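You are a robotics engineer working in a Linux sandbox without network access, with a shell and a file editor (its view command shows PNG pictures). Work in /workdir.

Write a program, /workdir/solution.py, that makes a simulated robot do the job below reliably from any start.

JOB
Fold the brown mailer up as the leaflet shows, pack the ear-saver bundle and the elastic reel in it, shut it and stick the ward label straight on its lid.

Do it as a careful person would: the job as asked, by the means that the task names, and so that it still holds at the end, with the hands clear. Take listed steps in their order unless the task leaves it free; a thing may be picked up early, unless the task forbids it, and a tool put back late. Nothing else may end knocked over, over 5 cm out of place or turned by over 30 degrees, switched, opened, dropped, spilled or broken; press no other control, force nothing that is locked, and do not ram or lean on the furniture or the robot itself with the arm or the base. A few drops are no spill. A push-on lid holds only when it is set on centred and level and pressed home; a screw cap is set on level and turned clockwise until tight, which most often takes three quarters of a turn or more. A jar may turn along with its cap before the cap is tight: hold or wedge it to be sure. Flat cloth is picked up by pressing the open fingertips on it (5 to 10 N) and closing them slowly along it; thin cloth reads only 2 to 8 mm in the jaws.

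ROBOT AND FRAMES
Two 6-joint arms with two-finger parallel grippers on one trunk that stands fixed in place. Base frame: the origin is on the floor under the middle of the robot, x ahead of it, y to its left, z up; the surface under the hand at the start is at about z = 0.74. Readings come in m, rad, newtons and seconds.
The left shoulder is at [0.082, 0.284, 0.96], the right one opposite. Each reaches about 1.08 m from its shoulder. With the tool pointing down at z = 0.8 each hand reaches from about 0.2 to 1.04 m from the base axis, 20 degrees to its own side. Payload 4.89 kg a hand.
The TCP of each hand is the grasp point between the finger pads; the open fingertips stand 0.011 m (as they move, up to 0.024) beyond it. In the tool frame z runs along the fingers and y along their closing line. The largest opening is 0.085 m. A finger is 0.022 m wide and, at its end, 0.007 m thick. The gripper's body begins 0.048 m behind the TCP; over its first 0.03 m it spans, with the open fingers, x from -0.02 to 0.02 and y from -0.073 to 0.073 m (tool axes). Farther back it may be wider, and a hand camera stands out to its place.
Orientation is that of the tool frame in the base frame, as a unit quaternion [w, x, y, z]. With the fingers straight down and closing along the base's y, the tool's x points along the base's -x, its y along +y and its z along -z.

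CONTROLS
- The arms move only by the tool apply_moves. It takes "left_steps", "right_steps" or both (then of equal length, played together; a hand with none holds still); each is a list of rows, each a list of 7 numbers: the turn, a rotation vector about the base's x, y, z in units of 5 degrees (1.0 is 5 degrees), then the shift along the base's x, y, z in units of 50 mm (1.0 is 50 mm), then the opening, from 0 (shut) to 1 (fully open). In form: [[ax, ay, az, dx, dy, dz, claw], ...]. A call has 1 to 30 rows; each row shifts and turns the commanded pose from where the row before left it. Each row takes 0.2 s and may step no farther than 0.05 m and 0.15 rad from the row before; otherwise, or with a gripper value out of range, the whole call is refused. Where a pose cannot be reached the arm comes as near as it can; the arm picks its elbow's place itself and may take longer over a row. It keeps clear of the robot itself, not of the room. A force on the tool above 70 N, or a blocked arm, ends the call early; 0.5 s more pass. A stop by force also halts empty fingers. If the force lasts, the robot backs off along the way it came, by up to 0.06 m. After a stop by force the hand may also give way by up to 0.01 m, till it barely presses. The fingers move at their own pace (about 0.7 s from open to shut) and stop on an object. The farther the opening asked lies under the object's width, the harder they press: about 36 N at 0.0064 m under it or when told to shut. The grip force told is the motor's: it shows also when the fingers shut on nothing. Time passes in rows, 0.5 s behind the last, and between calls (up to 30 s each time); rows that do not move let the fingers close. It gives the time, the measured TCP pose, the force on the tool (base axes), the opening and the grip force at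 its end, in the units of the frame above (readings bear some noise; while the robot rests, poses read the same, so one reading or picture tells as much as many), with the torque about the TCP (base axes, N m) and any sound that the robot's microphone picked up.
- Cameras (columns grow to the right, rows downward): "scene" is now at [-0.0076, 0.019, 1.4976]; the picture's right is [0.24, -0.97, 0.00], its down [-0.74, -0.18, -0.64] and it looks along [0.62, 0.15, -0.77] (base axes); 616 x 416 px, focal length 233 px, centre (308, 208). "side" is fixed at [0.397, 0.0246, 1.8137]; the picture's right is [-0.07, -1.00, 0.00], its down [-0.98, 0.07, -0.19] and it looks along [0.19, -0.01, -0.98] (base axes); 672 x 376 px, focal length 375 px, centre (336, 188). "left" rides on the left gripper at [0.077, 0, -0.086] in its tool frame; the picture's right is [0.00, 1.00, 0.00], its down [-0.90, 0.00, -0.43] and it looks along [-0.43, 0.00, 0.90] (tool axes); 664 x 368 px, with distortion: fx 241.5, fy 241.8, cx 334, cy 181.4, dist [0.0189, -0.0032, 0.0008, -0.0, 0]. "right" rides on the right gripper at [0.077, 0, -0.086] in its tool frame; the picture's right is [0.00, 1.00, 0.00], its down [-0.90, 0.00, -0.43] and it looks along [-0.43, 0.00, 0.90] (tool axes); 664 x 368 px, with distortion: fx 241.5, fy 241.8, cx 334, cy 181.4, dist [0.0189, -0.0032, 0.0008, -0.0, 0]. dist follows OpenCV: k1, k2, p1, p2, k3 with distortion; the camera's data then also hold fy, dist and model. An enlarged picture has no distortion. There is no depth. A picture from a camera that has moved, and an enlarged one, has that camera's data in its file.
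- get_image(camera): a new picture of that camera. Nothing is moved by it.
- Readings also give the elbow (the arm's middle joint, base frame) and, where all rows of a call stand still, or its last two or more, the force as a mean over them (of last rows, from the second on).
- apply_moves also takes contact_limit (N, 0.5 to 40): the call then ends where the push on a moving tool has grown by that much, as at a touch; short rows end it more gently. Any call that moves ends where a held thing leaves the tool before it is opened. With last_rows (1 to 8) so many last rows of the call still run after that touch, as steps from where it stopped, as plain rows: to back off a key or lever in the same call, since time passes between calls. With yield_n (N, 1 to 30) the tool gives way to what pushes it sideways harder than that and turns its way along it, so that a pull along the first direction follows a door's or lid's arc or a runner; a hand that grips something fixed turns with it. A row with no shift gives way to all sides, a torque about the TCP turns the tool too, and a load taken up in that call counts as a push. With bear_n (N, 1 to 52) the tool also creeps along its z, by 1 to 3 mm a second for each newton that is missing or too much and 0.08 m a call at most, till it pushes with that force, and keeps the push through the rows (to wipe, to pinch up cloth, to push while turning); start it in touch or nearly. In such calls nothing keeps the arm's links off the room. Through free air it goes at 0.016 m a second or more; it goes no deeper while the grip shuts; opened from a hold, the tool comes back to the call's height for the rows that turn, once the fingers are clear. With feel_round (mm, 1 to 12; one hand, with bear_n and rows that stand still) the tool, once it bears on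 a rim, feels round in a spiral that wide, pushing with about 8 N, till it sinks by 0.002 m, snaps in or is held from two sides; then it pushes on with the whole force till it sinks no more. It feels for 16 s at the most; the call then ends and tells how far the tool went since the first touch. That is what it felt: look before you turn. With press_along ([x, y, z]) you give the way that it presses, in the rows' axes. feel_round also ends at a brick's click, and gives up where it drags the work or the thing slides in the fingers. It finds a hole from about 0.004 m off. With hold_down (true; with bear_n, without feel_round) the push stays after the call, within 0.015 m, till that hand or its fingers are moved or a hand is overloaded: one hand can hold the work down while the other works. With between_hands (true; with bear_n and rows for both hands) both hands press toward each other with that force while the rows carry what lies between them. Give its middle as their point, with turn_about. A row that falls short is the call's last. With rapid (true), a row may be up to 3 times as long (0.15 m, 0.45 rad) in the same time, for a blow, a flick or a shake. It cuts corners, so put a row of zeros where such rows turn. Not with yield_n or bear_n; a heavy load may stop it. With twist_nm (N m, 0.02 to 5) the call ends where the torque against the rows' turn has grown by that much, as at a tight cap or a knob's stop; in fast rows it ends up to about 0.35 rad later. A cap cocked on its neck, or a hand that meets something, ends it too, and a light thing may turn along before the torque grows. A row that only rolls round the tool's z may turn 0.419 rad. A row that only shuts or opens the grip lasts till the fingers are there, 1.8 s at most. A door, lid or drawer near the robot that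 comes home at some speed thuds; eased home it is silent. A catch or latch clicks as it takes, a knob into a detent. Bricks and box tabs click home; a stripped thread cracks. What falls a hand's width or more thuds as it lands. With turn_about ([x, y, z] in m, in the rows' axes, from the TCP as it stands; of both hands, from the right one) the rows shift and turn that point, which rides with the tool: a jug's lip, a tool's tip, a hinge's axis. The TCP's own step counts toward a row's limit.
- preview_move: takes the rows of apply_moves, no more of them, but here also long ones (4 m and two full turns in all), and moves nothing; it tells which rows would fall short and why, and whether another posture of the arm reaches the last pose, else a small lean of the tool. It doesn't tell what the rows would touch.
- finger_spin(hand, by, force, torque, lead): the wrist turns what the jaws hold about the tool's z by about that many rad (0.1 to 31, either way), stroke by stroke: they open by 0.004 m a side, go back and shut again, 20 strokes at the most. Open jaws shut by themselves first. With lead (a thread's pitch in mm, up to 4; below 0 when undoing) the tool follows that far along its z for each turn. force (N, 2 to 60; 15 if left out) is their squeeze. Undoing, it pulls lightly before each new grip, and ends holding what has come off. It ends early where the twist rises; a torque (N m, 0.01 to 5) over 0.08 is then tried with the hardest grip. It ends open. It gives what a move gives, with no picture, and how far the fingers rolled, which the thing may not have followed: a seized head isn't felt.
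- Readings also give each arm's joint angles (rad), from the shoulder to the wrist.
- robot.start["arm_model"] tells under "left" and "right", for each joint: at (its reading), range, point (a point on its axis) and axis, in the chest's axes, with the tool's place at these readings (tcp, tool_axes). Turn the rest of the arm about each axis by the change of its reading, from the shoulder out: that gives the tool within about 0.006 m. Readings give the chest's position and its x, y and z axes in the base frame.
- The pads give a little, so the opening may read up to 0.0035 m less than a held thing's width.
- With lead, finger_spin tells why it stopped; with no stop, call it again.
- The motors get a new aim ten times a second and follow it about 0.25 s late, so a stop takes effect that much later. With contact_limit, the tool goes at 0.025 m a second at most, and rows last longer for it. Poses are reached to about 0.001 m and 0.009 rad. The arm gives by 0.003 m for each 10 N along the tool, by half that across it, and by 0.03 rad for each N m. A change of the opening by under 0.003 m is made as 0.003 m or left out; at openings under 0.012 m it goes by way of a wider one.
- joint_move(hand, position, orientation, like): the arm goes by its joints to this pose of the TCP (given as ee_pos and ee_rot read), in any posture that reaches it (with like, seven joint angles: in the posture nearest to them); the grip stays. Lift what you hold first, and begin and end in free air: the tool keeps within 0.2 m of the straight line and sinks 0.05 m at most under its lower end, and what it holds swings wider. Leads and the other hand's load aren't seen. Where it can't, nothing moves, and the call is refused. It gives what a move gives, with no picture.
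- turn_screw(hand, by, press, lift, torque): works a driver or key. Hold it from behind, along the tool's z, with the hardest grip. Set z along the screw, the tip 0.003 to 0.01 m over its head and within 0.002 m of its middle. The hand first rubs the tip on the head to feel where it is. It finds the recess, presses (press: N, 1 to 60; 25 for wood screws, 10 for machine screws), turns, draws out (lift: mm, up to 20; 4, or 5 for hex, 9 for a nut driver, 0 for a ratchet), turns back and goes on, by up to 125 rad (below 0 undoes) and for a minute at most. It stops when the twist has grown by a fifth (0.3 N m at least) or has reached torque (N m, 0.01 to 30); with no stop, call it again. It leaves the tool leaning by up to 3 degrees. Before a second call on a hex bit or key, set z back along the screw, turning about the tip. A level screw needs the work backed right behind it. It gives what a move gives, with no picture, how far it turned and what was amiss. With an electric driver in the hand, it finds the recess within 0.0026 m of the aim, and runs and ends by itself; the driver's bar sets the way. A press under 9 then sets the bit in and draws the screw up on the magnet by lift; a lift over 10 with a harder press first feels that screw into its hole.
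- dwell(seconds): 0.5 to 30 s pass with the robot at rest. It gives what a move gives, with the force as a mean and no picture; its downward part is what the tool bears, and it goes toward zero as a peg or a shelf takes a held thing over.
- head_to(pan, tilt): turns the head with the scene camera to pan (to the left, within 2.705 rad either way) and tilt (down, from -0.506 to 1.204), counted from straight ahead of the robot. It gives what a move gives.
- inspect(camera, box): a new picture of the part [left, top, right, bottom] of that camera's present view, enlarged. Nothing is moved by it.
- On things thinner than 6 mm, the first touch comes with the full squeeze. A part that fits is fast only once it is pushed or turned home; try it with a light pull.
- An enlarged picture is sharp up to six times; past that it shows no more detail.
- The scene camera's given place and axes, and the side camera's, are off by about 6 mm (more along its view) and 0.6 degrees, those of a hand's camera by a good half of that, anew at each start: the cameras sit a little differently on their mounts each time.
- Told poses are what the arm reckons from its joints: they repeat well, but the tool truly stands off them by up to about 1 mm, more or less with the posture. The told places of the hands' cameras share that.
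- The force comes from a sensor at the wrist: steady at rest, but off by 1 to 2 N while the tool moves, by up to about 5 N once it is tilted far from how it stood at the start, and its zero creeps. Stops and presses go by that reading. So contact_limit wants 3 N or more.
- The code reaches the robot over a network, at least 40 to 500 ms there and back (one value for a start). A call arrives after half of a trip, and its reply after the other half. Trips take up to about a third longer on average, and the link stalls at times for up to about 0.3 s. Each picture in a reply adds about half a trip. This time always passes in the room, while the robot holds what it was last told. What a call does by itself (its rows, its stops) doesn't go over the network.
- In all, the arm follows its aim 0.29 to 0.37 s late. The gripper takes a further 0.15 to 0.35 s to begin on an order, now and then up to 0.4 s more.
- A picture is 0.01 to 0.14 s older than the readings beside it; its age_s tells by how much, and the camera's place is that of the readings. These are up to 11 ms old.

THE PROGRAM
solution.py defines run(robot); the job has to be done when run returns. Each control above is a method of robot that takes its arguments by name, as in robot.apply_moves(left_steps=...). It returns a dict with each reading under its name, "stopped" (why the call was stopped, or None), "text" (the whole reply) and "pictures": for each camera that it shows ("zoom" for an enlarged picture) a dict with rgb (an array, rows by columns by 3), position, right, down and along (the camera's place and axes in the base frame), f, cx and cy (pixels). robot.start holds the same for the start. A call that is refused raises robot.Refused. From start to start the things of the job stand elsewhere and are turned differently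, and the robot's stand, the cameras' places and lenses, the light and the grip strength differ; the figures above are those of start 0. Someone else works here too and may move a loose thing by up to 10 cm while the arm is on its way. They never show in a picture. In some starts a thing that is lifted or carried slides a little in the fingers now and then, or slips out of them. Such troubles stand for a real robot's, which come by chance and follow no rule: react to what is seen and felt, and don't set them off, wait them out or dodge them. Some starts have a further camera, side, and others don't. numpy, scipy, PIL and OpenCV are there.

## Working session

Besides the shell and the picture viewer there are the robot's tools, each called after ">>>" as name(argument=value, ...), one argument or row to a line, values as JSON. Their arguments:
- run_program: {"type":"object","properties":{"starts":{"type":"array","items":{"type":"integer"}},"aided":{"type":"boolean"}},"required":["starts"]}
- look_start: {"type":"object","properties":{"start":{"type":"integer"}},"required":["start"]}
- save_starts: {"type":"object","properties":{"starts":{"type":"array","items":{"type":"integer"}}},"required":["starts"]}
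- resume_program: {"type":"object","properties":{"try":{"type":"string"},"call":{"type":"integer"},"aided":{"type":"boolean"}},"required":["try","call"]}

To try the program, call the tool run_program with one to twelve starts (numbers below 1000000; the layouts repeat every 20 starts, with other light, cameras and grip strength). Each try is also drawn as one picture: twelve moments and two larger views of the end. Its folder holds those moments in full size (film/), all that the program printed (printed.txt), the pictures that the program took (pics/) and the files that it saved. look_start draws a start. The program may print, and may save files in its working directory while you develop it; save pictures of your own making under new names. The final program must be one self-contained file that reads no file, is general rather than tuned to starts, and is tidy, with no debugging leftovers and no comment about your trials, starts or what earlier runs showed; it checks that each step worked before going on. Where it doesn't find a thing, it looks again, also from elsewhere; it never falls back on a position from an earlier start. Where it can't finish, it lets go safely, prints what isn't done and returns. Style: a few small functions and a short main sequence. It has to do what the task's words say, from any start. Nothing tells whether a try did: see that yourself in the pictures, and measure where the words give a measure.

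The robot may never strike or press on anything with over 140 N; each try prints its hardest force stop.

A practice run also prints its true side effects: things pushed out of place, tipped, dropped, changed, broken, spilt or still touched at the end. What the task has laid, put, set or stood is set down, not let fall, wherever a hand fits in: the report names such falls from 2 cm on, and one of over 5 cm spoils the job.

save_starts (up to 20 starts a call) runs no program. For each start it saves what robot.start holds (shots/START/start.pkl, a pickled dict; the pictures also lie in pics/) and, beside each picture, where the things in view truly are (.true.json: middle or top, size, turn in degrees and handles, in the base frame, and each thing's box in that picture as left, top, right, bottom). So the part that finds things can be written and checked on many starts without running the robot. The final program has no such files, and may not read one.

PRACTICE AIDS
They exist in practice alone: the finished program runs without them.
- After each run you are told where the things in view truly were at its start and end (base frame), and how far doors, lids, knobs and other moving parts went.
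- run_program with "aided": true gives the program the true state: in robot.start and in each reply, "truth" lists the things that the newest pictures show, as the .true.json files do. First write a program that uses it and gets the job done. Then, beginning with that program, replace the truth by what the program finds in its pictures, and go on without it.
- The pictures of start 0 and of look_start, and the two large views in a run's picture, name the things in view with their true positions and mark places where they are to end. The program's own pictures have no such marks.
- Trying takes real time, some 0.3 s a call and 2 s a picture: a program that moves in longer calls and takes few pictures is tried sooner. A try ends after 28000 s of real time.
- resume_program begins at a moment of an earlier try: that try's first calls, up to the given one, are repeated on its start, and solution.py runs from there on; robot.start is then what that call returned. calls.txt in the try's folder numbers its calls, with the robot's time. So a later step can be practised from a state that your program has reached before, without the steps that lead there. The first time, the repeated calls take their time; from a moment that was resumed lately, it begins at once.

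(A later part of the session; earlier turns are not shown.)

```bash
cd /workdir/dev; cat p2_moves.py
```

```text
# ---------------------------------------------------------------- moves: holding and sliding

def watch(hand):
    """Where a hand waits and looks at the mailer."""
    return tip_at((hand * 200, -60, 220), Z, FRONT + 0.8 * hand * X, 85)


def withdraw(arms, *hands):
    arms.fly_both({h: [arms.aim(h).above(110), watch(h)] for h in hands})


def press(arms, hand, point, up, force, camera=FRONT):
    """Presses the shut fingertips down on a point with this force and stays there."""
    pose = touching(point, Z, up, camera)
    arms.fly(hand, [arms.aim(hand).above(100), pose.by(z=70), pose.by(z=8)])
    before = arms.force(hand)
    arms.move(hand, [pose.by(z=-force / 3)], 6)
    felt = arms.force(hand) - before
    arms.move(hand, [arms.aim(hand).by(felt[0] / 3, felt[1] / 3, (felt[2] - force) / 2.6)], 5)


def pinch(arms, hand, pose):
    """Shuts the fingers on a wall and presses it down on the table."""
    arms.move(hand, [pose.by(width=w) for w in (3, 0, 0)])
    arms.move(hand, [pose.by(z=-5.5, width=0)], 4)


def unpinch(arms, hand):
    pose = arms.aim(hand)
    arms.move(hand, [pose.by(z=5, width=26)] * 2)
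    arms.fly(hand, [Pose(pose.p - 70 * pose.R[:, 2], pose.R, 26), watch(hand)])


def riding(arms, poses, way):
    """The ways of hands that ride along with the mailer through these places."""
    way = [arms.frame.place, *way]
    frames = [Frame(*place) for a, b in zip(way, way[1:]) for place in np.linspace(a, b, 8)[1:]]
    return {h: [arms.frame.pose_from_base(f.pose_to_base(pose)) for f in frames] for h, pose in poses.items()}


def slide(arms, hand, way):
    """Slides the mailer through these places by its front wall."""
    pinch_front(arms, hand)
    poses = {hand: arms.aim(hand).by(z=5.5), -hand: arms.aim(-hand)}
    arms.move(hand, [poses[hand]], 5)
    arms.move_both(riding(arms, poses, way))
    arms.frame = Frame(*way[-1])
    unpinch(arms, hand)


Hold = namedtuple('Hold', 'looks entries spots z share')  # share: how much of a stroke the blank follows
HOLDS = [Hold(mirrored([(140, 0)]), mirrored([(152, 128)]), mirrored([(134, 127)]), -0.3, 1)] + [
    Hold(pair, pair, pair, -2, 0.55) for pair in (mirrored([(140, 0)]), [(60, 190), (-60, -70)], [(-60, 190), (60, -70)])]


def at_spots(spots, z, hands, toward_robot, width=0):
    return {h: tip_at((*spot, z), Z, toward_robot + 0.8 * unit([*np.subtract(spot, other), 0]), width)
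            for h, spot, other in zip(hands, spots, spots[::-1])}


def drag(arms, hold, hands, toward_robot, goal):
    """Drags the flat blank toward a goal with two fingertips: in the notches between wings and ears, or, less
    surely, pressed on the card. A stroke that is stopped is just a shorter one."""
    entries, holds = (at_spots(spots, hold.z, hands, toward_robot) for spots in (hold.entries, hold.spots))
    arms.fly_both({h: [entries[h].above(70), entries[h].by(z=12)] for h in NAME})
    arms.move_both({h: [entries[h], holds[h]] for h in NAME}, 6)
    with suppress(Failed):
        arms.move_both(riding(arms, holds, [goal]), 20)
    looks = riding(arms, at_spots(hold.looks, 220, hands, toward_robot, 85), [goal])
    arms.move_both({h: [arms.aim(h).by(*4 * unit(arms.aim(h).p - arms.aim(-h).p))] for h in NAME})
    arms.fly_both({h: [arms.aim(h).by(z=20), arms.aim(h).above(70), looks[h][-1]] for h in NAME})


# ---------------------------------------------------------------- moves: front and back wall

def notch_pose(hand, angle, back, height=-1.5):
    """The shut fingertips in the thumb notch, with floor and front wall tipped up about the back crease."""
    c, s = cos_sin(angle)
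    up = np.array([0, s, c])
    return tip_at((0, 56.5, 1.5) + (178.5 + back) * np.array([0, -c, s]) + (height - 1.5) * up, up, hand * X)


def wedge_up(arms, hand):
    """Jams the fingertips in the thumb notch and lifts it, so that the front edge stays off the table."""
    arms.fly(hand, [notch_pose(hand, 0, 10, 60), notch_pose(hand, 0, 10, 7)])
    before = arms.force(hand)
    arms.move(hand, [notch_pose(hand, 0, back) for back in (10, 9.9, 3, -2)], 4)
    back = -2 - np.clip(10.5 + (arms.force(hand) - before)[1], -6, 10.5) / 3.3
    arms.move(hand, [notch_pose(hand, 0, back)], 4)
    arms.move(hand, [notch_pose(hand, a, back - 1.5 * min(1, a / 20)) for a in range(1, 38, 2)])
    arms.move(hand, [notch_pose(hand, a, back - 1) for a in (30, 23, 16)], 20)
    clear = notch_pose(hand, 16, 15, 0)
    arms.fly(hand, [clear, clear.by(y=-25, z=10)], 20)


def under_front(hand, floor, wall, depth=20, gap=0):
    """One open finger under the front wall, with the floor and the wall at these angles to the table."""
    (cf, sf), (cw, sw), (ct, st) = cos_sin(floor), cos_sin(wall), cos_sin(np.clip(88 - wall, 0, 25))
    up = np.array([0, -st, ct])
    along = 62.8 - depth * (wall > 88)
    point = np.array([hand * 50, 56.5 - 113 * cf - along * cw - 1.5 * sw, 1.5 + 113 * sf + along * sw - 1.5 * cw])
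    point -= up * depth * (wall <= 88) + gap * np.array([0, ct, st])
    return tip_at(point + up * max(0, 2.5 - point[2]) / ct, up, hand * X, 60, FRONT)


def scoop(arms, hand):
    """Slides a finger under the front edge and heaves it up until the back crease gives."""
    def at(inward, z=1.8):
        return tip_at((hand * 50, -119.3 + inward, z), lean(0, -25), hand * X, 60, FRONT)

    arms.fly(hand, [at(-25, 40), at(-9, 10)])
    before = arms.force(hand)
    arms.move(hand, [at(-8), at(0)], 5)
    for inward in (3, 5.5, 8, 11):
        arms.move(hand, [at(inward)], 5)
        push = (before - arms.force(hand))[1]
        if push > 4:
            break
    inward -= push / 2.7
    first, depth, preload = max(1, 0.9 + 0.7 * inward), np.clip(inward / 0.42, 0, 20), 2 * (push > 4)
    arms.move(hand, [under_front(hand, a, a, np.interp(a, (20, 38), (depth, 20)), np.interp(a, (20, 38), (-preload, 0)))
                     for a in (first, first + 2, 13, 20, 29, 38, 48, 58)], 12)
    arms.move(hand, [under_front(hand, a, a) for a in (46, 34, 22, 12)], 30)


def fold_front(arms, hand):
    """Folds the front wall up. The other hand is left pressing the floor."""
    def on_floor(angle, z=0):
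        c, s = cos_sin(angle)
        return tip_at((-hand * 28, 67.5 - 52 * c + 1.5 * s, 5.2 + 52 * s + z), lean(-hand * 20, -5), FRONT)

    def at_wall(angle, gap=0):
        return under_front(hand, 0, angle, np.interp(angle, (50, 80), (20, 15)), gap)

    press(arms, -hand, (-hand * 55, 100, 3), lean(-hand * 22, 5), 32)
    wedge_up(arms, hand)
    scoop(arms, hand)
    arms.fly(-hand, [arms.aim(-hand).above(50), on_floor(50, 10), on_floor(40)])
    arms.move(-hand, [on_floor(a) for a in (30, 20, 12)], 8)
    arms.move_both({-hand: [on_floor(a, z) for a, z in ((9, -1), (6, -3), (3, -6), (0, -9), (0, -13), (0, -17))],
                    hand: [under_front(hand, *a) for a in ((9, 13), (6, 16), (3, 20), (0, 25), (0, 28), (0, 31))]}, 10)
    arms.move(hand, [at_wall(a) for a in (42, 54, 66, 78, 88, 100, 112, 124, 132, 139)], 12)
    clear = at_wall(62, 6)
    arms.fly(hand, [at_wall(a) for a in (124, 108, 92, 78, 62)] + [clear, clear.by(y=-10, z=70)], 20)
    arms.fly(hand, [watch(hand)])


def behind_lid(hand, angle, x=70, outward=45, radius=180, backward=0):
    """The shut fingertips behind back wall and lid, which stand at this angle."""
    c, s = cos_sin(angle)
    gap = 11 * s + 32 * max(c, 0) + 4 * max(-c, 0) + 1.5
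    return tip_at((hand * x, 56.5 + radius * c + gap * s, max(7, 1.5 + radius * s - gap * c)),
                  lean(hand * outward, backward), FRONT)


def fold_back(arms, hand):
    """Lifts the lid from below and holds the back wall far over, so that it springs back to upright."""
    def at(angle):
        return behind_lid(hand, angle, np.interp(angle, (130, 145), (70, 45)), np.interp(angle, (130, 145), (45, 28)),
                          np.interp(angle, (88, 105, 125), (180, 110, 56)), np.interp(angle, (70, 95), (0, 15)))

    press(arms, -hand, (-hand * 195, 0, 3), lean(-hand * 20), 38)
    arms.fly(hand, [arms.aim(hand).above(70), tip_at((hand * 170, 60, 140), lean(hand * 40), FRONT),
                    tip_at((hand * 175, 235, 110), lean(hand * 35), FRONT), behind_lid(hand, 12, 125).by(y=8, z=20)])
    arms.move(hand, [at(12).by(y=8)], 15)
    arms.move(hand, [at(a) for a in (22, 35, 45, 60, 75, 88, 105, 125, 135, 145, 156, 166)], 25)
    arms.wait(18)
    arms.fly(hand, [at(a) for a in (145, 130, 115, 100, 88)] + [behind_lid(hand, 84, 130, backward=10)], 40)
    arms.fly(hand, [tip_at((hand * 215, 70, 190), lean(hand * 35), FRONT), watch(hand)])
    withdraw(arms, -hand)


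# ---------------------------------------------------------------- moves: side walls

def pinch_front(arms, hand):
    """Gathers the leaning front wall upright between the fingers and holds it."""
    def at(y, z, width):
        return tip_at((hand * 45, y, z), lean(hand * 14), hand * X, width)

    arms.fly(hand, [at(-78, 30, 85).by(hand * 20, 0, 75), at(-78, 30, 85)])
    arms.move(hand, [at(-72, 30, 74), at(-66, 31, 60), at(-61, 32, 46), at(-58, 33, 32), at(-56.5, 34, 18)])
    pinch(arms, hand, at(-56.5, 34, 0))


def fold_ear(arms, hand, end):
    """Sweeps the ear at the front (-1) or back (1) into the box, far enough that it stays in."""
    def at(angle, gap=1.5):
        c, s = cos_sin(angle)
        up = (hand * 0.75, -end * 0.2 * max(0, angle - 60) / 95, 0.66)
        return touching((hand * (100 + 32 * c), end * (56.5 - 32 * s), 16), np.array([hand * s, end * c, 0]), up, gap=gap)

    start, clear = at(0, 17.5), at(90, 13.5)
    last = [start] if end < 0 else [start.by(hand * 32, 40, 8), start.by(-hand * 14, 38)]
    arms.fly(hand, [start.by(hand * 46, -end * 60, 25), start.by(hand * 46, 0, 15)] + last)
    arms.move(hand, [at(a) for a in (0, 10, 20, 32, 45, 60, 75, 90, 105, 119, 133, 147, 160)], 12)
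    arms.fly(hand, [at(130), at(105), clear, clear.by(hand * 35, 0, 40)], 25)


def fold_ears(arms, hand):
    arms.fly(hand, [tip_at((hand * 200, -60, 120), lean(hand * 45), FRONT)])
    fold_ear(arms, hand, -1)
    fold_ear(arms, hand, 1)


def raise_side(arms, hand, lift):
    """Gets under the side flap while the holding hand lifts the box, and stands the flap up."""
    def at(angle):
        c, s = cos_sin(angle)
        radius, gap = np.interp(angle, (0, 45), (118, 112)), np.interp(angle, (0, 30, 60, 90), (16, 16, 8, 7))
        return tip_at((hand * (103.3 + radius * c + gap * s), np.interp(angle, (10, 60), (-20, 0)),
                       max(5, 1.5 + radius * s - gap * c)), lean(hand * np.interp(angle, (20, 60), (42, 30))), FRONT)

    holding = arms.aim(-hand)
    arms.move_both({hand: [at(0).by(hand * 29, 0, 55), at(0).by(hand * 28)], -hand: [holding.by(z=lift)]}, 25)
    arms.move(hand, [at(0)], 10)
    arms.move_both({hand: [at(10), at(18)], -hand: [holding]}, 12)
    arms.move(hand, [at(a) for a in (30, 45, 60, 75, 90)], 22)


def roll_side(arms, hand):
    """Rolls the inner wall over the ears, the outer crease first, and levers its tabs into their slots. Ends
    astride the wall."""
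    def inner(x, z, width=0, outward=0):
        return tip_at((hand * x, 0, z), lean(hand * outward), FRONT, width, -hand * X)

    def near_crease(angle):
        outward = np.interp(angle, (20, 85), (32, 0))
        (c, s), (co, so) = cos_sin(angle), cos_sin(outward)
        return inner(102.3 - 23 * s + 1.5 * c + 7 * co, 64 + 23 * c + 1.5 * s - 7 * so, 0, outward)

    def lever(tilt, width, z=0):
        up = lean(-hand * tilt)
        return tip_at((hand * 104.9, 0, 46 + z) - 34 * up, up, FRONT, width, hand * X)

    def astride(z, width):
        return tip_at((hand * 100, 0, z), Z, FRONT, width)

    arms.move(hand, [near_crease(a) for a in (-5, 5, 15, 30, 45, 60, 75, 88)] + [inner(75, 66), inner(63, 65)], 10)
    arms.move(hand, [inner(63, 66, width) for width in (12, 24, 36, 48, 60, 72, 72)])
    arms.move(hand, [inner(63, 54, 72), inner(63, 46, 68)], 6)
    arms.move(hand, [inner(*a) for a in ((64, 43, 60), (66, 39, 52), (69, 35, 44), (74, 28, 34), (80, 21, 26), (84, 17, 22))])
    before = arms.clicks
    for width, z in ((11, 0), (13, -2), (9, -1)):
        arms.move(hand, [lever(0, 17, z + 2), lever(0, width, z + 1), lever(0, width, z)])
        for tilts in ((3, 6, 9), (11, 13), (15, 17), (19, 21)):
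            arms.move(hand, [lever(tilt, width, z) for tilt in tilts])
            if arms.clicks >= before + 2:
                break
        arms.move(hand, [lever(0.7 * tilts[-1], 16, 2), lever(0.35 * tilts[-1], 20, 4), lever(0, 22, 4)])
        if arms.clicks >= before + 2:
            break
    arms.move(hand, [lever(0, 24, 14), astride(40, 30), astride(80, 30)])
    arms.move(hand, [astride(76, 0).by(-hand * 5)] * 2)
    arms.move(hand, [astride(56, 0).by(-hand * 5)], 5)
    arms.move(hand, [astride(76, 0).by(-hand * 5), astride(76, 30), astride(76, 30)])


def take_over(arms, hand):
    """The hand that stands over its finished side wall holds the box by it, and the other lets go."""
    pose = tip_at((hand * 100, 0, 25), Z, FRONT, 30)
    arms.move(hand, [pose], 20)
    pinch(arms, hand, pose)
    unpinch(arms, -hand)


# ---------------------------------------------------------------- moves: packing

GRIPS = {'bundle': (26, 54, 10), 'reel': (54, 80, 6)}  # width, opening and height of the fingertips
PACKED = {'bundle': (0, -25, 0), 'reel': (0, 19, 0)}
PLAY = {'bundle': (8, 12, 10), 'reel': (45, 25, 90)}  # how far an item may lie from its place in the box


def grip_pose(item, place):
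    """The open fingers round an item that lies at this place of the frame, with the camera along its x."""
    width, opening, height = GRIPS[item]
    return tip_at((*place[:2], height), Z, (*cos_sin(place[2]), 0), width).by(width=opening)


def packing_pose(item, hand, place):
    """The fingers shut on an item that lies at this place in the box, with the hand clear of the lid."""
    width, _, height = GRIPS[item]
    camera = turn(Z, wrap(place[2], 180)) @ X * hand if item == 'bundle' else FRONT
    up = lean(0, np.interp(place[1], (-25, 19, 45), (6, -12, -22)))
    return tip_at((*place[:2], height + 4), up, camera, width).by(width=width - 8)


def take_in_box(arms, hand, item, place):
    """Takes hold of an item that lies out of place in the box, and lifts it a little."""
    pose = packing_pose(item, hand, place)
    astride = pose.by(width=pose.width + 26)
    arms.fly(hand, [astride.by(hand * 120, -30, 130), astride.by(y=-12, z=86), astride.by(z=30)])
    arms.move(hand, [astride], 5, contact_limit=6)
    pose = arms.aim(hand).by(width=pose.width)
    arms.move(hand, [pose] * 3 + [pose.by(z=22)], 15)


def set_down(arms, hand, pose):
    """Lowers what the hand holds till it touches, and lets go of it."""
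    arms.fly(hand, [pose.by(z=22)], 25)
    arms.move(hand, [pose.by(z=-3)], 5, contact_limit=4)
    pose = arms.aim(hand)
    arms.move(hand, [pose.by(width=pose.width + 18)] * 2)
    arms.fly(hand, [Pose(pose.p - 95 * pose.R[:, 2], pose.R, pose.width + 18)])


# ---------------------------------------------------------------- moves: the lid

def hold_front(arms, hand):
    def at(z):
        return tip_at((0, -56.5, z), lean(hand * 14), hand * X, 22)

    arms.fly(hand, [at(150).by(hand * 30, -20), at(85), at(36)])
    pinch(arms, hand, at(36))


def pinch_wing(arms, hand):
    """Sweeps a wing of the upright lid forward, and pinches it flat against the lid."""
    def finger(x, y, width=0):
        return tip_at((hand * (x + 6.3), y, 121), lean(hand * 55), hand * X, width, FRONT)

    def sweep(angle, gap=0):
        c, s = cos_sin(angle)
        return finger(92 + 38 * c + 1.5 * s, 63 - 38 * s + 1.5 * c + gap)

    arms.fly(hand, [sweep(0).by(hand * 70, -60, 60), sweep(0).by(hand * 55, 22, 15), sweep(0, 20)])
    arms.move(hand, [sweep(a) for a in (0, 12, 25, 38, 52, 66, 80)], 10)
    arms.move(hand, [finger(100, 26, width) for width in (12, 24, 36, 46, 46)])
    arms.move(hand, [finger(*a) for a in ((92, 26, 46), (85, 27, 43), (78, 28, 40), (72, 31, 35), (67, 35, 28), (63, 40, 21),
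                                          (61, 46, 14), (60, 50, 9), (60, 53, 4), (60, 54, 2), (60, 54, 2))])


def leave_wing(arms, hand):
    pose = arms.aim(hand)
    arms.move(hand, [pose.by(y=8 - width / 2, width=width) for width in (16, 30, 44)]
              + [pose.by(hand * 20, -16, 8, 48), pose.by(hand * 45, -16, 20, 48)])
    arms.fly(hand, [pose.by(hand * 100, -40, 55, 48), watch(hand)])


def fold_wings(arms, hand):
    """Folds both wings. The other hand is left holding the lid upright by its wing."""
    hold_front(arms, -hand)
    pinch_wing(arms, hand)
    unpinch(arms, -hand)
    pinch_wing(arms, -hand)
    arms.wait(3)
    leave_wing(arms, hand)


def over_tuck(hand, lid, tuck, slack=0):
    """The fingers astride the crease between lid and tuck flap, with the lid tipped forward by this angle."""
    (cl, sl), (ct, st), tilt = cos_sin(lid), cos_sin(lid + tuck), np.interp(lid, (20, 66), (0, 15))
    corner = np.array([0, 56.5 - 109.5 * sl, 63 + 109.5 * cl])
    finger = corner + 36 * np.array([0, -st, ct]) + 1.5 * np.array([0, ct, st])
    width = ((corner - finger) @ (0, cl, sl) + 1.5) / cos_sin(lid - tilt)[0]
    return tip_at(finger, lean(hand * 8, -tilt), hand * X, width + slack, FRONT)


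def fold_tuck(arms, hand):
    """Folds the tuck flap and keeps it folded, while the other hand lets go of the lid."""
    def finger(y, z, width=0):
        return tip_at((0, y, z), lean(hand * 8), hand * X, width, FRONT)

    def sweep(angle, gap=0):
        c, s = cos_sin(angle)
        return finger(63 - 40 * s + 1.5 * c + gap, 174 + 40 * c + 1.5 * s)

    arms.fly(hand, [tip_at((hand * 150, 0, 270), lean(hand * 20), hand * X), sweep(0, 20).by(z=50), sweep(0, 20)])
    arms.move(hand, [sweep(a) for a in (0, 12, 25, 38, 52, 66, 78)], 10)
    arms.move(hand, [finger(23, 184, width) for width in (12, 24, 36, 48, 48)])
    arms.move(hand, [over_tuck(hand, *a) for a in ((0, 88, 10), (0, 98, 7), (1, 106, 4), (3, 112, 0))], 6)
    leave_wing(arms, -hand)


def shut_lid(arms, hand):
    """Guides the tuck flap in behind the front wall, and pushes the lid down with the rear finger."""
    press(arms, -hand, (-hand * 109, 5, 63.5), lean(-hand * 14), 19, -hand * X)
    arms.move(hand, [over_tuck(hand, a, np.interp(a, (0, 50), (112, 117))) for a in (8, 16, 24, 32, 40, 48, 55, 61, 66)], 10)
    pose = arms.aim(hand)
    rear = pose.tip + pose.R[:, 1] * np.sign(pose.R[1, 1]) * pose.width / 2
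    arms.move(hand, [tip_at(rear - sink * Z, lean(hand * 8, -tilt), hand * X, width, Y) for sink, tilt, width in
                     ((0, 12, 60), (1, 8, 66), (2, 4, 72), (4, 0, 78), (8, 0, 80), (12, 0, 80), (16, 0, 80), (20, 0, 80))])
    arms.fly(hand, [arms.aim(hand).above(100)])


def press_lid_home(arms, hand):
    press(arms, hand, (0, -38, 63), lean(hand * 8), 8, hand * X)
    arms.wait(3)
    withdraw(arms, LEFT, RIGHT)


# ---------------------------------------------------------------- moves: the label

def on_label(side, pitch, width=0):
    """The fingers on the label's free corner at this side, seen from the label's middle."""
    c, s = cos_sin(pitch)
    return tip_at((side * 27, -11.5 - 9 * c, 9 * s), (0, -c, s), side * X, width)


def before_feeder(side):
    return tip_at((0, -108, 190), lean(0, -15), side * X, 70)


def peel_label(arms, hand, side):
    """Pinches the label's overhanging corner and peels it off the feeder."""
    def at(pitch, width=0):
        return on_label(side, pitch, width).by(*LABEL_ON_FEEDER)

    arms.fly(hand, [at(24, 24).by(0, -50, 30), at(24, 24).by(0, -30, -3)])
    arms.move(hand, [at(24, 24).by(z=-3)], 8)
    arms.move(hand, [at(24, width) for width in (12, 0, 0, 0)])
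    arms.move(hand, [at(45), at(60)] + [at(60).by(-0.4 * side * k, 0.3 * k, k) for k in (6, 15, 25, 35, 50, 65, 80)], 4)
    arms.move(hand, [at(30).by(-27 * side, -20, 100)], 10)


def over_lid(side, height):
    return on_label(side, 30).by(*LABEL_ON_LID + (0, 0.1 * height, 1 + height))


def over_label(hand):
    """Where a hand looks down on the label's place."""
    return tip_at(LABEL_ON_LID + (hand * 60, 10, 115), lean(hand * 12), -hand * X, 85)


def lay_label(arms, hand, side, off=(0, 0, 0)):
    """Lays the label on the lid, allowing for how far it is off (x, y, turn) in the fingers. The other hand
    presses it there while the fingers open and leave."""
    def at(height):
        pose, back = over_lid(side, height), turn(Z, -off[2])
        return Pose(LABEL_ON_LID + back @ (pose.p - LABEL_ON_LID - (*off[:2], 0)), back @ pose.R, 0)

    arms.fly(hand, [at(55)])
    arms.move(hand, [at(height) for height in (40, 22, 12, 5, 0)], 5)
    press(arms, -hand, LABEL_ON_LID + (-side * 8, 14, 0), lean(-hand * 20), 14, hand * X)
    pose = arms.aim(hand)
    upward = pose.R[:, 1] * np.sign(pose.R[2, 1])
    arms.move(hand, [pose.by(*upward * width / 2, width) for width in (8, 16, 16)])
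    arms.move(hand, [arms.aim(hand).by(0, -30, 8)], 5)
    arms.fly(hand, [arms.aim(hand).by(hand * 60, -30, 70), watch(hand)])


def press_label(arms, hand):
    """Presses the label down all over."""
    for x, y in ((-25, 23), (0, 23), (25, 23), (25, 0), (0, 0), (-25, 0), (-25, -23), (0, -23), (25, -23)):
        pose = tip_at(LABEL_ON_LID + (x, y, 0), Z, -hand * X)
        arms.move(hand, [arms.aim(hand).above(74), pose.by(z=10), pose.by(z=3), pose.by(z=-4), pose.by(z=-4)], 15)
    arms.fly(hand, [arms.aim(hand).above(110), over_label(hand)])


# ---------------------------------------------------------------- moves: whole stages

def calibration_poses():
    return [{h: tip_at((h * x, y, z), Z, FRONT + h * outward * X, 85) for h in NAME}
            for x, y, z, outward in ((190, 40, 270, -0.5), (150, 0, 150, 5), (200, -60, 220, 0.8))]


def wall_moves(arms, hand):
    for poses in calibration_poses():
        arms.fly_both({h: [pose] for h, pose in poses.items()})
    fold_front(arms, hand)
    fold_back(arms, -hand)


def side_moves(arms, first):
    pinch_front(arms, -first)
    for hand in (first, -first):
        fold_ears(arms, hand)
        raise_side(arms, hand, 45 if hand == first else 30)
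        roll_side(arms, hand)
        if hand == first:
            take_over(arms, hand)


def closing_moves(arms, option):
    hand, (label_hand, side), packer = option
    for item in ITEMS:
        take_in_box(arms, packer, item, PACKED[item])
    withdraw(arms, packer)
    fold_wings(arms, hand)
    fold_tuck(arms, hand)
    shut_lid(arms, hand)
    press_lid_home(arms, hand)
    arms.fly_both({label_hand: [over_lid(side, 55)], -label_hand: [over_label(-label_hand)]})
    lay_label(arms, label_hand, side)
    press_label(arms, -label_hand)
```

```bash
cd /workdir/dev; cat p5_job.py; cat w.py
```

```text
# ---------------------------------------------------------------- the job

def fold_walls(bench):
    """Stands the front and the back wall up."""
    arms = bench.arms
    hand = bench.make_room(wall_moves, (RIGHT, LEFT))
    bench.calibrate()
    for _ in range(4):
        fold_front(arms, hand)
        bench.folds.update(front=65, back=28)
        bench.measure([hand], 'front', 'back')
        if bench.folds['front'] > 45 and bench.folds['back'] > 18:
            break
    else:
        raise Failed('the front wall did not come up')
    for _ in range(3):
        fold_back(arms, -hand)
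        bench.folds.update({'back': 90, ('back ear', LEFT): -35, ('back ear', RIGHT): -35})
        bench.measure(NAME, 'front', 'back', 'lid')
        if bench.folds['back'] > 76:
            return
    raise Failed('the back wall does not stay up')


def fold_sides(bench):
    """Folds the ears in and rolls both side walls over them."""
    arms = bench.arms
    first = bench.make_room(side_moves, (LEFT, RIGHT))
    bench.measure(NAME, 'front', 'back')
    pinch_front(arms, -first)
    bench.folds['front'] = 90
    for hand in (first, -first):
        bench.measure([hand], 'back')
        fold_ears(arms, hand)
        clicks = arms.clicks
        raise_side(arms, hand, 45 if hand == first else 30)
        roll_side(arms, hand)
        if arms.clicks == clicks:
            raise Failed(f'the {NAME[hand]} side wall did not click home')
        bench.folds.update({(panel, hand): 90 for panel in ('front ear', 'back ear', 'outer wall', 'wall top', 'inner wall')})
        if hand == first:
            take_over(arms, hand)
    withdraw(arms, -first)
    unpinch(arms, first)
    bench.folds.update(back=90)
    bench.measure(NAME, 'lid', 'tuck')


def ways_to_peel(bench):
    """The hands and corners with which the label can best be peeled off, each with the distances from the
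    ground that its arm then needs."""
    room, feeder = bench.room, bench.places['feeder']
    rehearsals = {(hand, side): Rehearsal(bench.arms.shoulder, {hand: before_feeder(side)}, lambda a: peel_label(a, hand, side))
                  for hand in NAME for side in (RIGHT, LEFT)}
    leeways = {way: rehearsal.leeway(room, feeder, ['feeder', *ITEMS])[0] for way, rehearsal in rehearsals.items()}
    return {way: room.distance_from(rehearsals[way].low_parts(feeder, 70)) for way in rehearsals
            if leeways[way] >= min(10, max(leeways.values()))}


def pack(bench):
    """Brings the box to where it can be packed, shut and labelled, and lays the items in it."""
    def clear_of_peeling(option, places):
        return bench.room.look_up(peels[option[1]], carried(places, outline([SHUT_BOX]))).min(1)

    peels = ways_to_peel(bench)
    for item in ITEMS:
        bench.room.put(item, standing([disc(85, 0, 19)], bench.places[item]))
    packer = LEFT if bench.in_frame(bench.places['bundle'])[0] < 0 else RIGHT
    bench.closer, bench.peel, _ = bench.make_room(closing_moves, list(product(NAME, peels, [packer])), clear_of_peeling)
    for item in ITEMS:
        bench.room.put(item, standing(THINGS[item].solids, bench.places[item]))
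    for item in ITEMS:
        pack_item(bench, item, packer)


def carry_to_box(bench, hand, item):
    """Brings an item over the open box from the side, over the lid's top only if the lid is in the way."""
    over = packing_pose(item, hand, PACKED[item]).above(100).by(y=-12)
    beside, near = (over.by(x=hand * x, y=-37 - over.tip[1]) for x in (250, 120))
    way = np.linspace(bench.arms.aim(hand).tip, beside.tip, 30)
    height = 260 if (np.abs(way[:, :2] - (0, 70)) < (245, 100)).all(1).any() else 110
    bench.travel({hand: beside}, height, lambda arms: arms.fly(hand, [near, over]))
    bench.arms.fly(hand, [near, over], 30)


def pack_item(bench, item, hand):
    """Lays an item at its place in the box, clear of where the wings and the tuck flap will go."""
    arms = bench.arms
    for _ in range(5):
        place = bench.in_frame(bench.places[item])
        if (np.abs(place[:2]) < (100, 55)).all():
            take_in_box(arms, hand, item, place)
        else:
            hand = bench.pick(item)
            carry_to_box(bench, hand, item)
        pose = packing_pose(item, hand, PACKED[item])
        if bench.holds(hand, item):
            set_down(arms, hand, pose)
        arms.fly(hand, [pose.above(110, 85).by(y=-15)])
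        seen = bench.find_in_box(item, hand)
        withdraw(arms, hand)
        if not seen:
            bench.seek(item)
        bench.watch()
        bench.measure(NAME)
        off = bench.in_frame(bench.places[item]) - PACKED[item]
        if (np.abs([*off[:2], wrap(off[2], 180)]) <= PLAY[item]).all():
            bench.room.things.pop(item, None)
            return
    raise Failed(f'the {item} is not at its place in the box')


def shut(bench):
    """Folds wings and tuck flap and shuts the lid with them inside."""
    arms, hand = bench.arms, bench.closer
    fold_wings(arms, hand)
    bench.folds.update({('wing', h): 103 for h in NAME})
    fold_tuck(arms, hand)
    bench.folds.update(tuck=110, lid=4)
    bench.measure([-hand], 'lid', 'tuck')
    shut_lid(arms, hand)
    press_lid_home(arms, hand)
    bench.folds.update(tuck=90, lid=90)
    bench.measure(NAME, 'lid')
    if bench.folds['lid'] < 85:
        raise Failed('the lid does not stay shut')


def fetch_label(bench):
    """Peels the label off its feeder and holds it over the lid."""
    arms, (hand, side), box = bench.arms, bench.peel, bench.arms.frame
    bench.room.put('box', standing([SHUT_BOX], box.place))
    for _ in range(4):
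        arms.frame = Frame(*bench.places['feeder'])
        bench.travel({hand: before_feeder(side)}, 200, lambda a: peel_label(a, hand, side), ['feeder'])
        views = bench.look(hand)
        if not bench.find('feeder', views, arms.frame.place, 250):
            raise Failed('the label feeder is not to be seen')
        if (np.abs(bench.in_frame(bench.places['feeder'])[:2]) < 10).all():
            break
    arms.frame = Frame(*bench.places['feeder'])
    off = fit_label(views, arms.frame, LABEL_ON_FEEDER)
    if off is None:
        raise Failed('there is no label on the feeder')
    arms.frame = Frame(*arms.frame.to_base((*off[:2], 0))[:2], arms.frame.yaw + off[2])
    peel_label(arms, hand, side)
    arms.frame = box
    bench.travel({hand: over_lid(side, 55), -hand: watch(-hand)}, 170)


def stick_label(bench):
    """Sticks the label straight on the lid."""
    arms, (hand, side) = bench.arms, bench.peel
    for _ in range(3):
        fetch_label(bench)
        bench.measure([-hand])
        arms.travel({-hand: over_label(-hand)}, 180)
        arms.fly(hand, [over_lid(side, 55)])
        off = fit_label(bench.look(-hand), arms.frame, LABEL_ON_LID + (0, 5.5, 56), 30)
        if off is not None:
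            break
        withdraw(arms, -hand)
    else:
        raise Failed('the label does not come off the feeder')
    lay_label(arms, hand, side, off)
    press_label(arms, -hand)
    views = bench.look(-hand)
    withdraw(arms, -hand)
    bench.measure(NAME, 'lid')
    off = fit_label(views, arms.frame, LABEL_ON_LID)
    if off is None or abs(off[2]) > 5:
        raise Failed('the label does not lie straight on the lid')


def let_go(arms):
    """Opens both hands a little and lifts them clear."""
    for hand in NAME:
        arms.settle(hand)
        pose = arms.aim(hand)
        pose = pose.by(width=min(85, pose.width + 20))
        try:
            arms.fly(hand, [pose, pose, Pose(pose.p - 50 * pose.R[:, 2], pose.R, pose.width).above(240)], 20)
        except (Failed, arms.robot.Refused):
            print(f'The {NAME[hand]} hand could not be lifted clear.')


STAGES = [('finding the things', Bench.survey), ('folding front and back wall', fold_walls),
          ('folding the side walls', fold_sides), ('packing', pack), ('shutting the lid', shut),
          ('sticking the label on', stick_label)]


def run(robot):
    bench = Bench(Arms(robot))
    for number, (_, stage) in enumerate(STAGES):
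        try:
            stage(bench)
        except (Failed, robot.Refused) as trouble:
            let_go(bench.arms)
            print(f'Stopped: {trouble}. Not done:', ', '.join(name for name, _ in STAGES[number:]) + '.')
            return
    print('The mailer is folded, packed, shut and labelled.')


# ======== dev wrapper: logs, truth, checkpoints
import os,glob,pickle,time,traceback,inspect as _insp
from PIL import Image as _Im
START=int(os.getcwd().split('start')[-1].split('_')[0]); LOG=open('log.txt','w'); TR={}; SEEN=set(); NCALL=[0]; BENCH=[]
def P(*a): print(*a,file=LOG,flush=True)
def V(v,d=0): return '['+' '.join(f'%.{d}f'%x for x in v)+']'
TN={'bundle':'ear-saver bundle','reel':'elastic reel','feeder':'ward label','mailer':'brown mailer'}
def tplace(n):
    t=TR.get(TN[n])
    if not(t and TN[n] in SEEN): return None
    p=np.array([t['centre'][0]*1e3,t['centre'][1]*1e3,t['yaw']])
    if n=='feeder': p[:2]=Frame(*p).to_base((0,47.5,0))[:2]
    return p
def angles(): return ' '.join(f"{''.join(x[0] for x in k.split())}={TR[k]['now']:.0f}" for k in sorted(SEEN) if 'now' in TR[k] and abs(TR[k]['now'])>1.5 and not 86<TR[k]['now']<95)
def terr(n,pl,fr):
    t=tplace(n)
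    if t is None: return ''
    e=np.array(pl)-t; return 'err'+V([*(np.r_[e[:2],0]@fr.R)[:2],wrap(e[2],{'bundle':180,'reel':1e-3}.get(n,360))],1)+(f" tilt{TR[TN[n]]['tilt']}" if TR[TN[n]]['tilt'] else '')
class Proxy:
    def __init__(s,r): s.r=r; s.start=r.start; s.Refused=r.Refused
    def __getattr__(s,k):
        f=getattr(s.r,k)
        def g(**kw):
            NCALL[0]+=1; r=f(**kw)
            if k=='get_image':
                for t in r.get('truth') or []: n=t['name'].replace('brown mailer ',''); TR[n]=t; SEEN.add(n)
            else:
                SEEN.clear()
                if r.get('stopped') and 'by as much as' not in r['stopped']: P(f'  #{NCALL[0]} STOP',r['stopped'][8:75])
                for l in r['text'].splitlines():
                    if 'heard' in l: P(f'  #{NCALL[0]}',l[:60])
            return r
        return g
def hook(owner,name,after):
    f=getattr(owner,name) if owner else globals()[name]
    def g(*a,**k):
        r=f(*a,**k)
        if not isinstance(a[0],Rehearsal): after(r,*a,**k)
        return r
    setattr(owner,name,g) if owner else globals().__setitem__(name,g)
def peek(tag,arms):
    if not AIDED[0]: return
    arms.robot.get_image(camera='side' if 'side' in CAMS else 'scene'); P(f' #{NCALL[0]} {tag}',angles(),terr('mailer',arms.frame.place,arms.frame))
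AIDED=[False]; CAMS=[]
def _keep(r,b,*hands): pickle.dump(dict(frame=b.arms.frame.place,folds=dict(b.folds),mount=b.mount_errors,poses={h:tuple(b.arms.measured(h)) for h in NAME},pics=[(v.hand,v.picture) for v in r],truth={k:TR[k] for k in SEEN}),open(f'look{NCALL[0]:03d}.pkl','wb'))
_vi=View.__init__
def _vinit(s,picture,*a): _vi(s,picture,*a); s.picture=picture
View.__init__=_vinit
hook(Bench,'look',_keep)
hook(Bench,'measure',lambda r,b,h,*c:P(f'#{NCALL[0]} meas',V(b.arms.frame.place),'q%.2f'%r,terr('mailer',b.arms.frame.place,b.arms.frame),V([b.folds[k] for k in c]) if c else '',angles() if c else ''))
hook(Bench,'calibrate',lambda r,b:P(f'#{NCALL[0]} cal',terr('mailer',b.arms.frame.place,b.arms.frame)))
hook(Bench,'find',lambda r,b,n,*a:P(f'#{NCALL[0]} find',n,V(b.in_frame(b.places[n]))+terr(n,b.places[n],b.arms.frame) if r else 'NOT SEEN'))
TERMS=['sup','tip']+[h+t for h in 'LR' for t in('far','near','roll','self','room','arm')]
def _room(o,b,mv,*a):
    r=Rehearsal(b.arms.shoulder,{h:watch(h) for h in NAME},lambda a:mv(a,o)); sp=r.spares(b.room,b.arms.frame.place)
    P(f'#{NCALL[0]} room',V(b.arms.frame.place),o,','.join(t+'%.0f'%s.min() for t,s in zip(TERMS,sp) if s.size and s.min()<15))
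hook(Bench,'find_in_box',lambda r,b,n,*a:P(f'#{NCALL[0]} inbox',n,V(b.in_frame(b.places[n]))+terr(n,b.places[n],b.arms.frame) if r else 'NOT SEEN'))
hook(Bench,'make_room',_room)
hook(Bench,'carry',lambda r,b,h,i,s:P(f'#{NCALL[0]} carried',i,V(s)))
hook(Bench,'drag_to',lambda r,b,g:P(f'#{NCALL[0]}  drag',V(g),'' if np.allclose(g,b.arms.frame.place) else 'NOTE card'))
hook(None,'fit_label',lambda r,v,f,*a:P(f'#{NCALL[0]} label',r if r is None else V(r,1)))
PEEK=['fold_ears','roll_side','fold_wings','shut_lid']
for _n in PEEK: hook(None,_n,lambda r,arms,*a,_n=_n:peek(_n,arms))
def run(robot):
    AIDED[0]='truth' in robot.start; CAMS[:]=robot.start.get('pictures') or ['scene']; px=Proxy(robot); b=Bench(Arms(px)); i0=0; t0=time.time()
    if robot.start['time']>0:
        for f in sorted(glob.glob(f'/workdir/runs/*start{START}*/ck_*.pkl')):
            d=pickle.load(open(f,'rb'))
            if abs(d['time']-robot.start['time'])<0.051 and np.allclose(d['pos'],robot.start['left_ee_pos']+robot.start['right_ee_pos'],atol=3e-4): D=d
        b.__dict__.update(D['bench']); b.room=Room.__new__(Room); b.room.__dict__.update(D['room']); b.arms.frame=Frame(*D['frame']); b.arms.aims={h:Pose(*p) for h,p in D['aims'].items()}
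        NCALL[0]=D['n']; i0=D['i']+1; CAMS[:]=D['cams']
    for i,(name,f) in list(enumerate(STAGES))[i0:]:
        try: f(b)
        except Exception as e:
            P(f'#{NCALL[0]} FAIL',repr(e)[:160],'@',' '.join(x.name for x in traceback.extract_tb(e.__traceback__)[1:] if x.name!='g'),'' if isinstance(e,Failed) else traceback.extract_tb(e.__traceback__)[-1].lineno)
            peek('end',b.arms); let_go(b.arms); break
        b.arms.wait(0.5); r=b.arms.reply
        pickle.dump(dict(i=i,n=NCALL[0],time=r['time'],pos=r['left_ee_pos']+r['right_ee_pos'],bench={k:v for k,v in b.__dict__.items() if k not in('arms','room')},room=b.room.__dict__,frame=b.arms.frame.place,aims={h:tuple(p) for h,p in b.arms.aims.items()},cams=list(CAMS)),open(f'ck_{i}.pkl','wb'))
        P(f'== {i} call {NCALL[0]} t={r["time"]:.0f} wall={time.time()-t0:.0f}')
        if i==globals().get('STOP'): break
```

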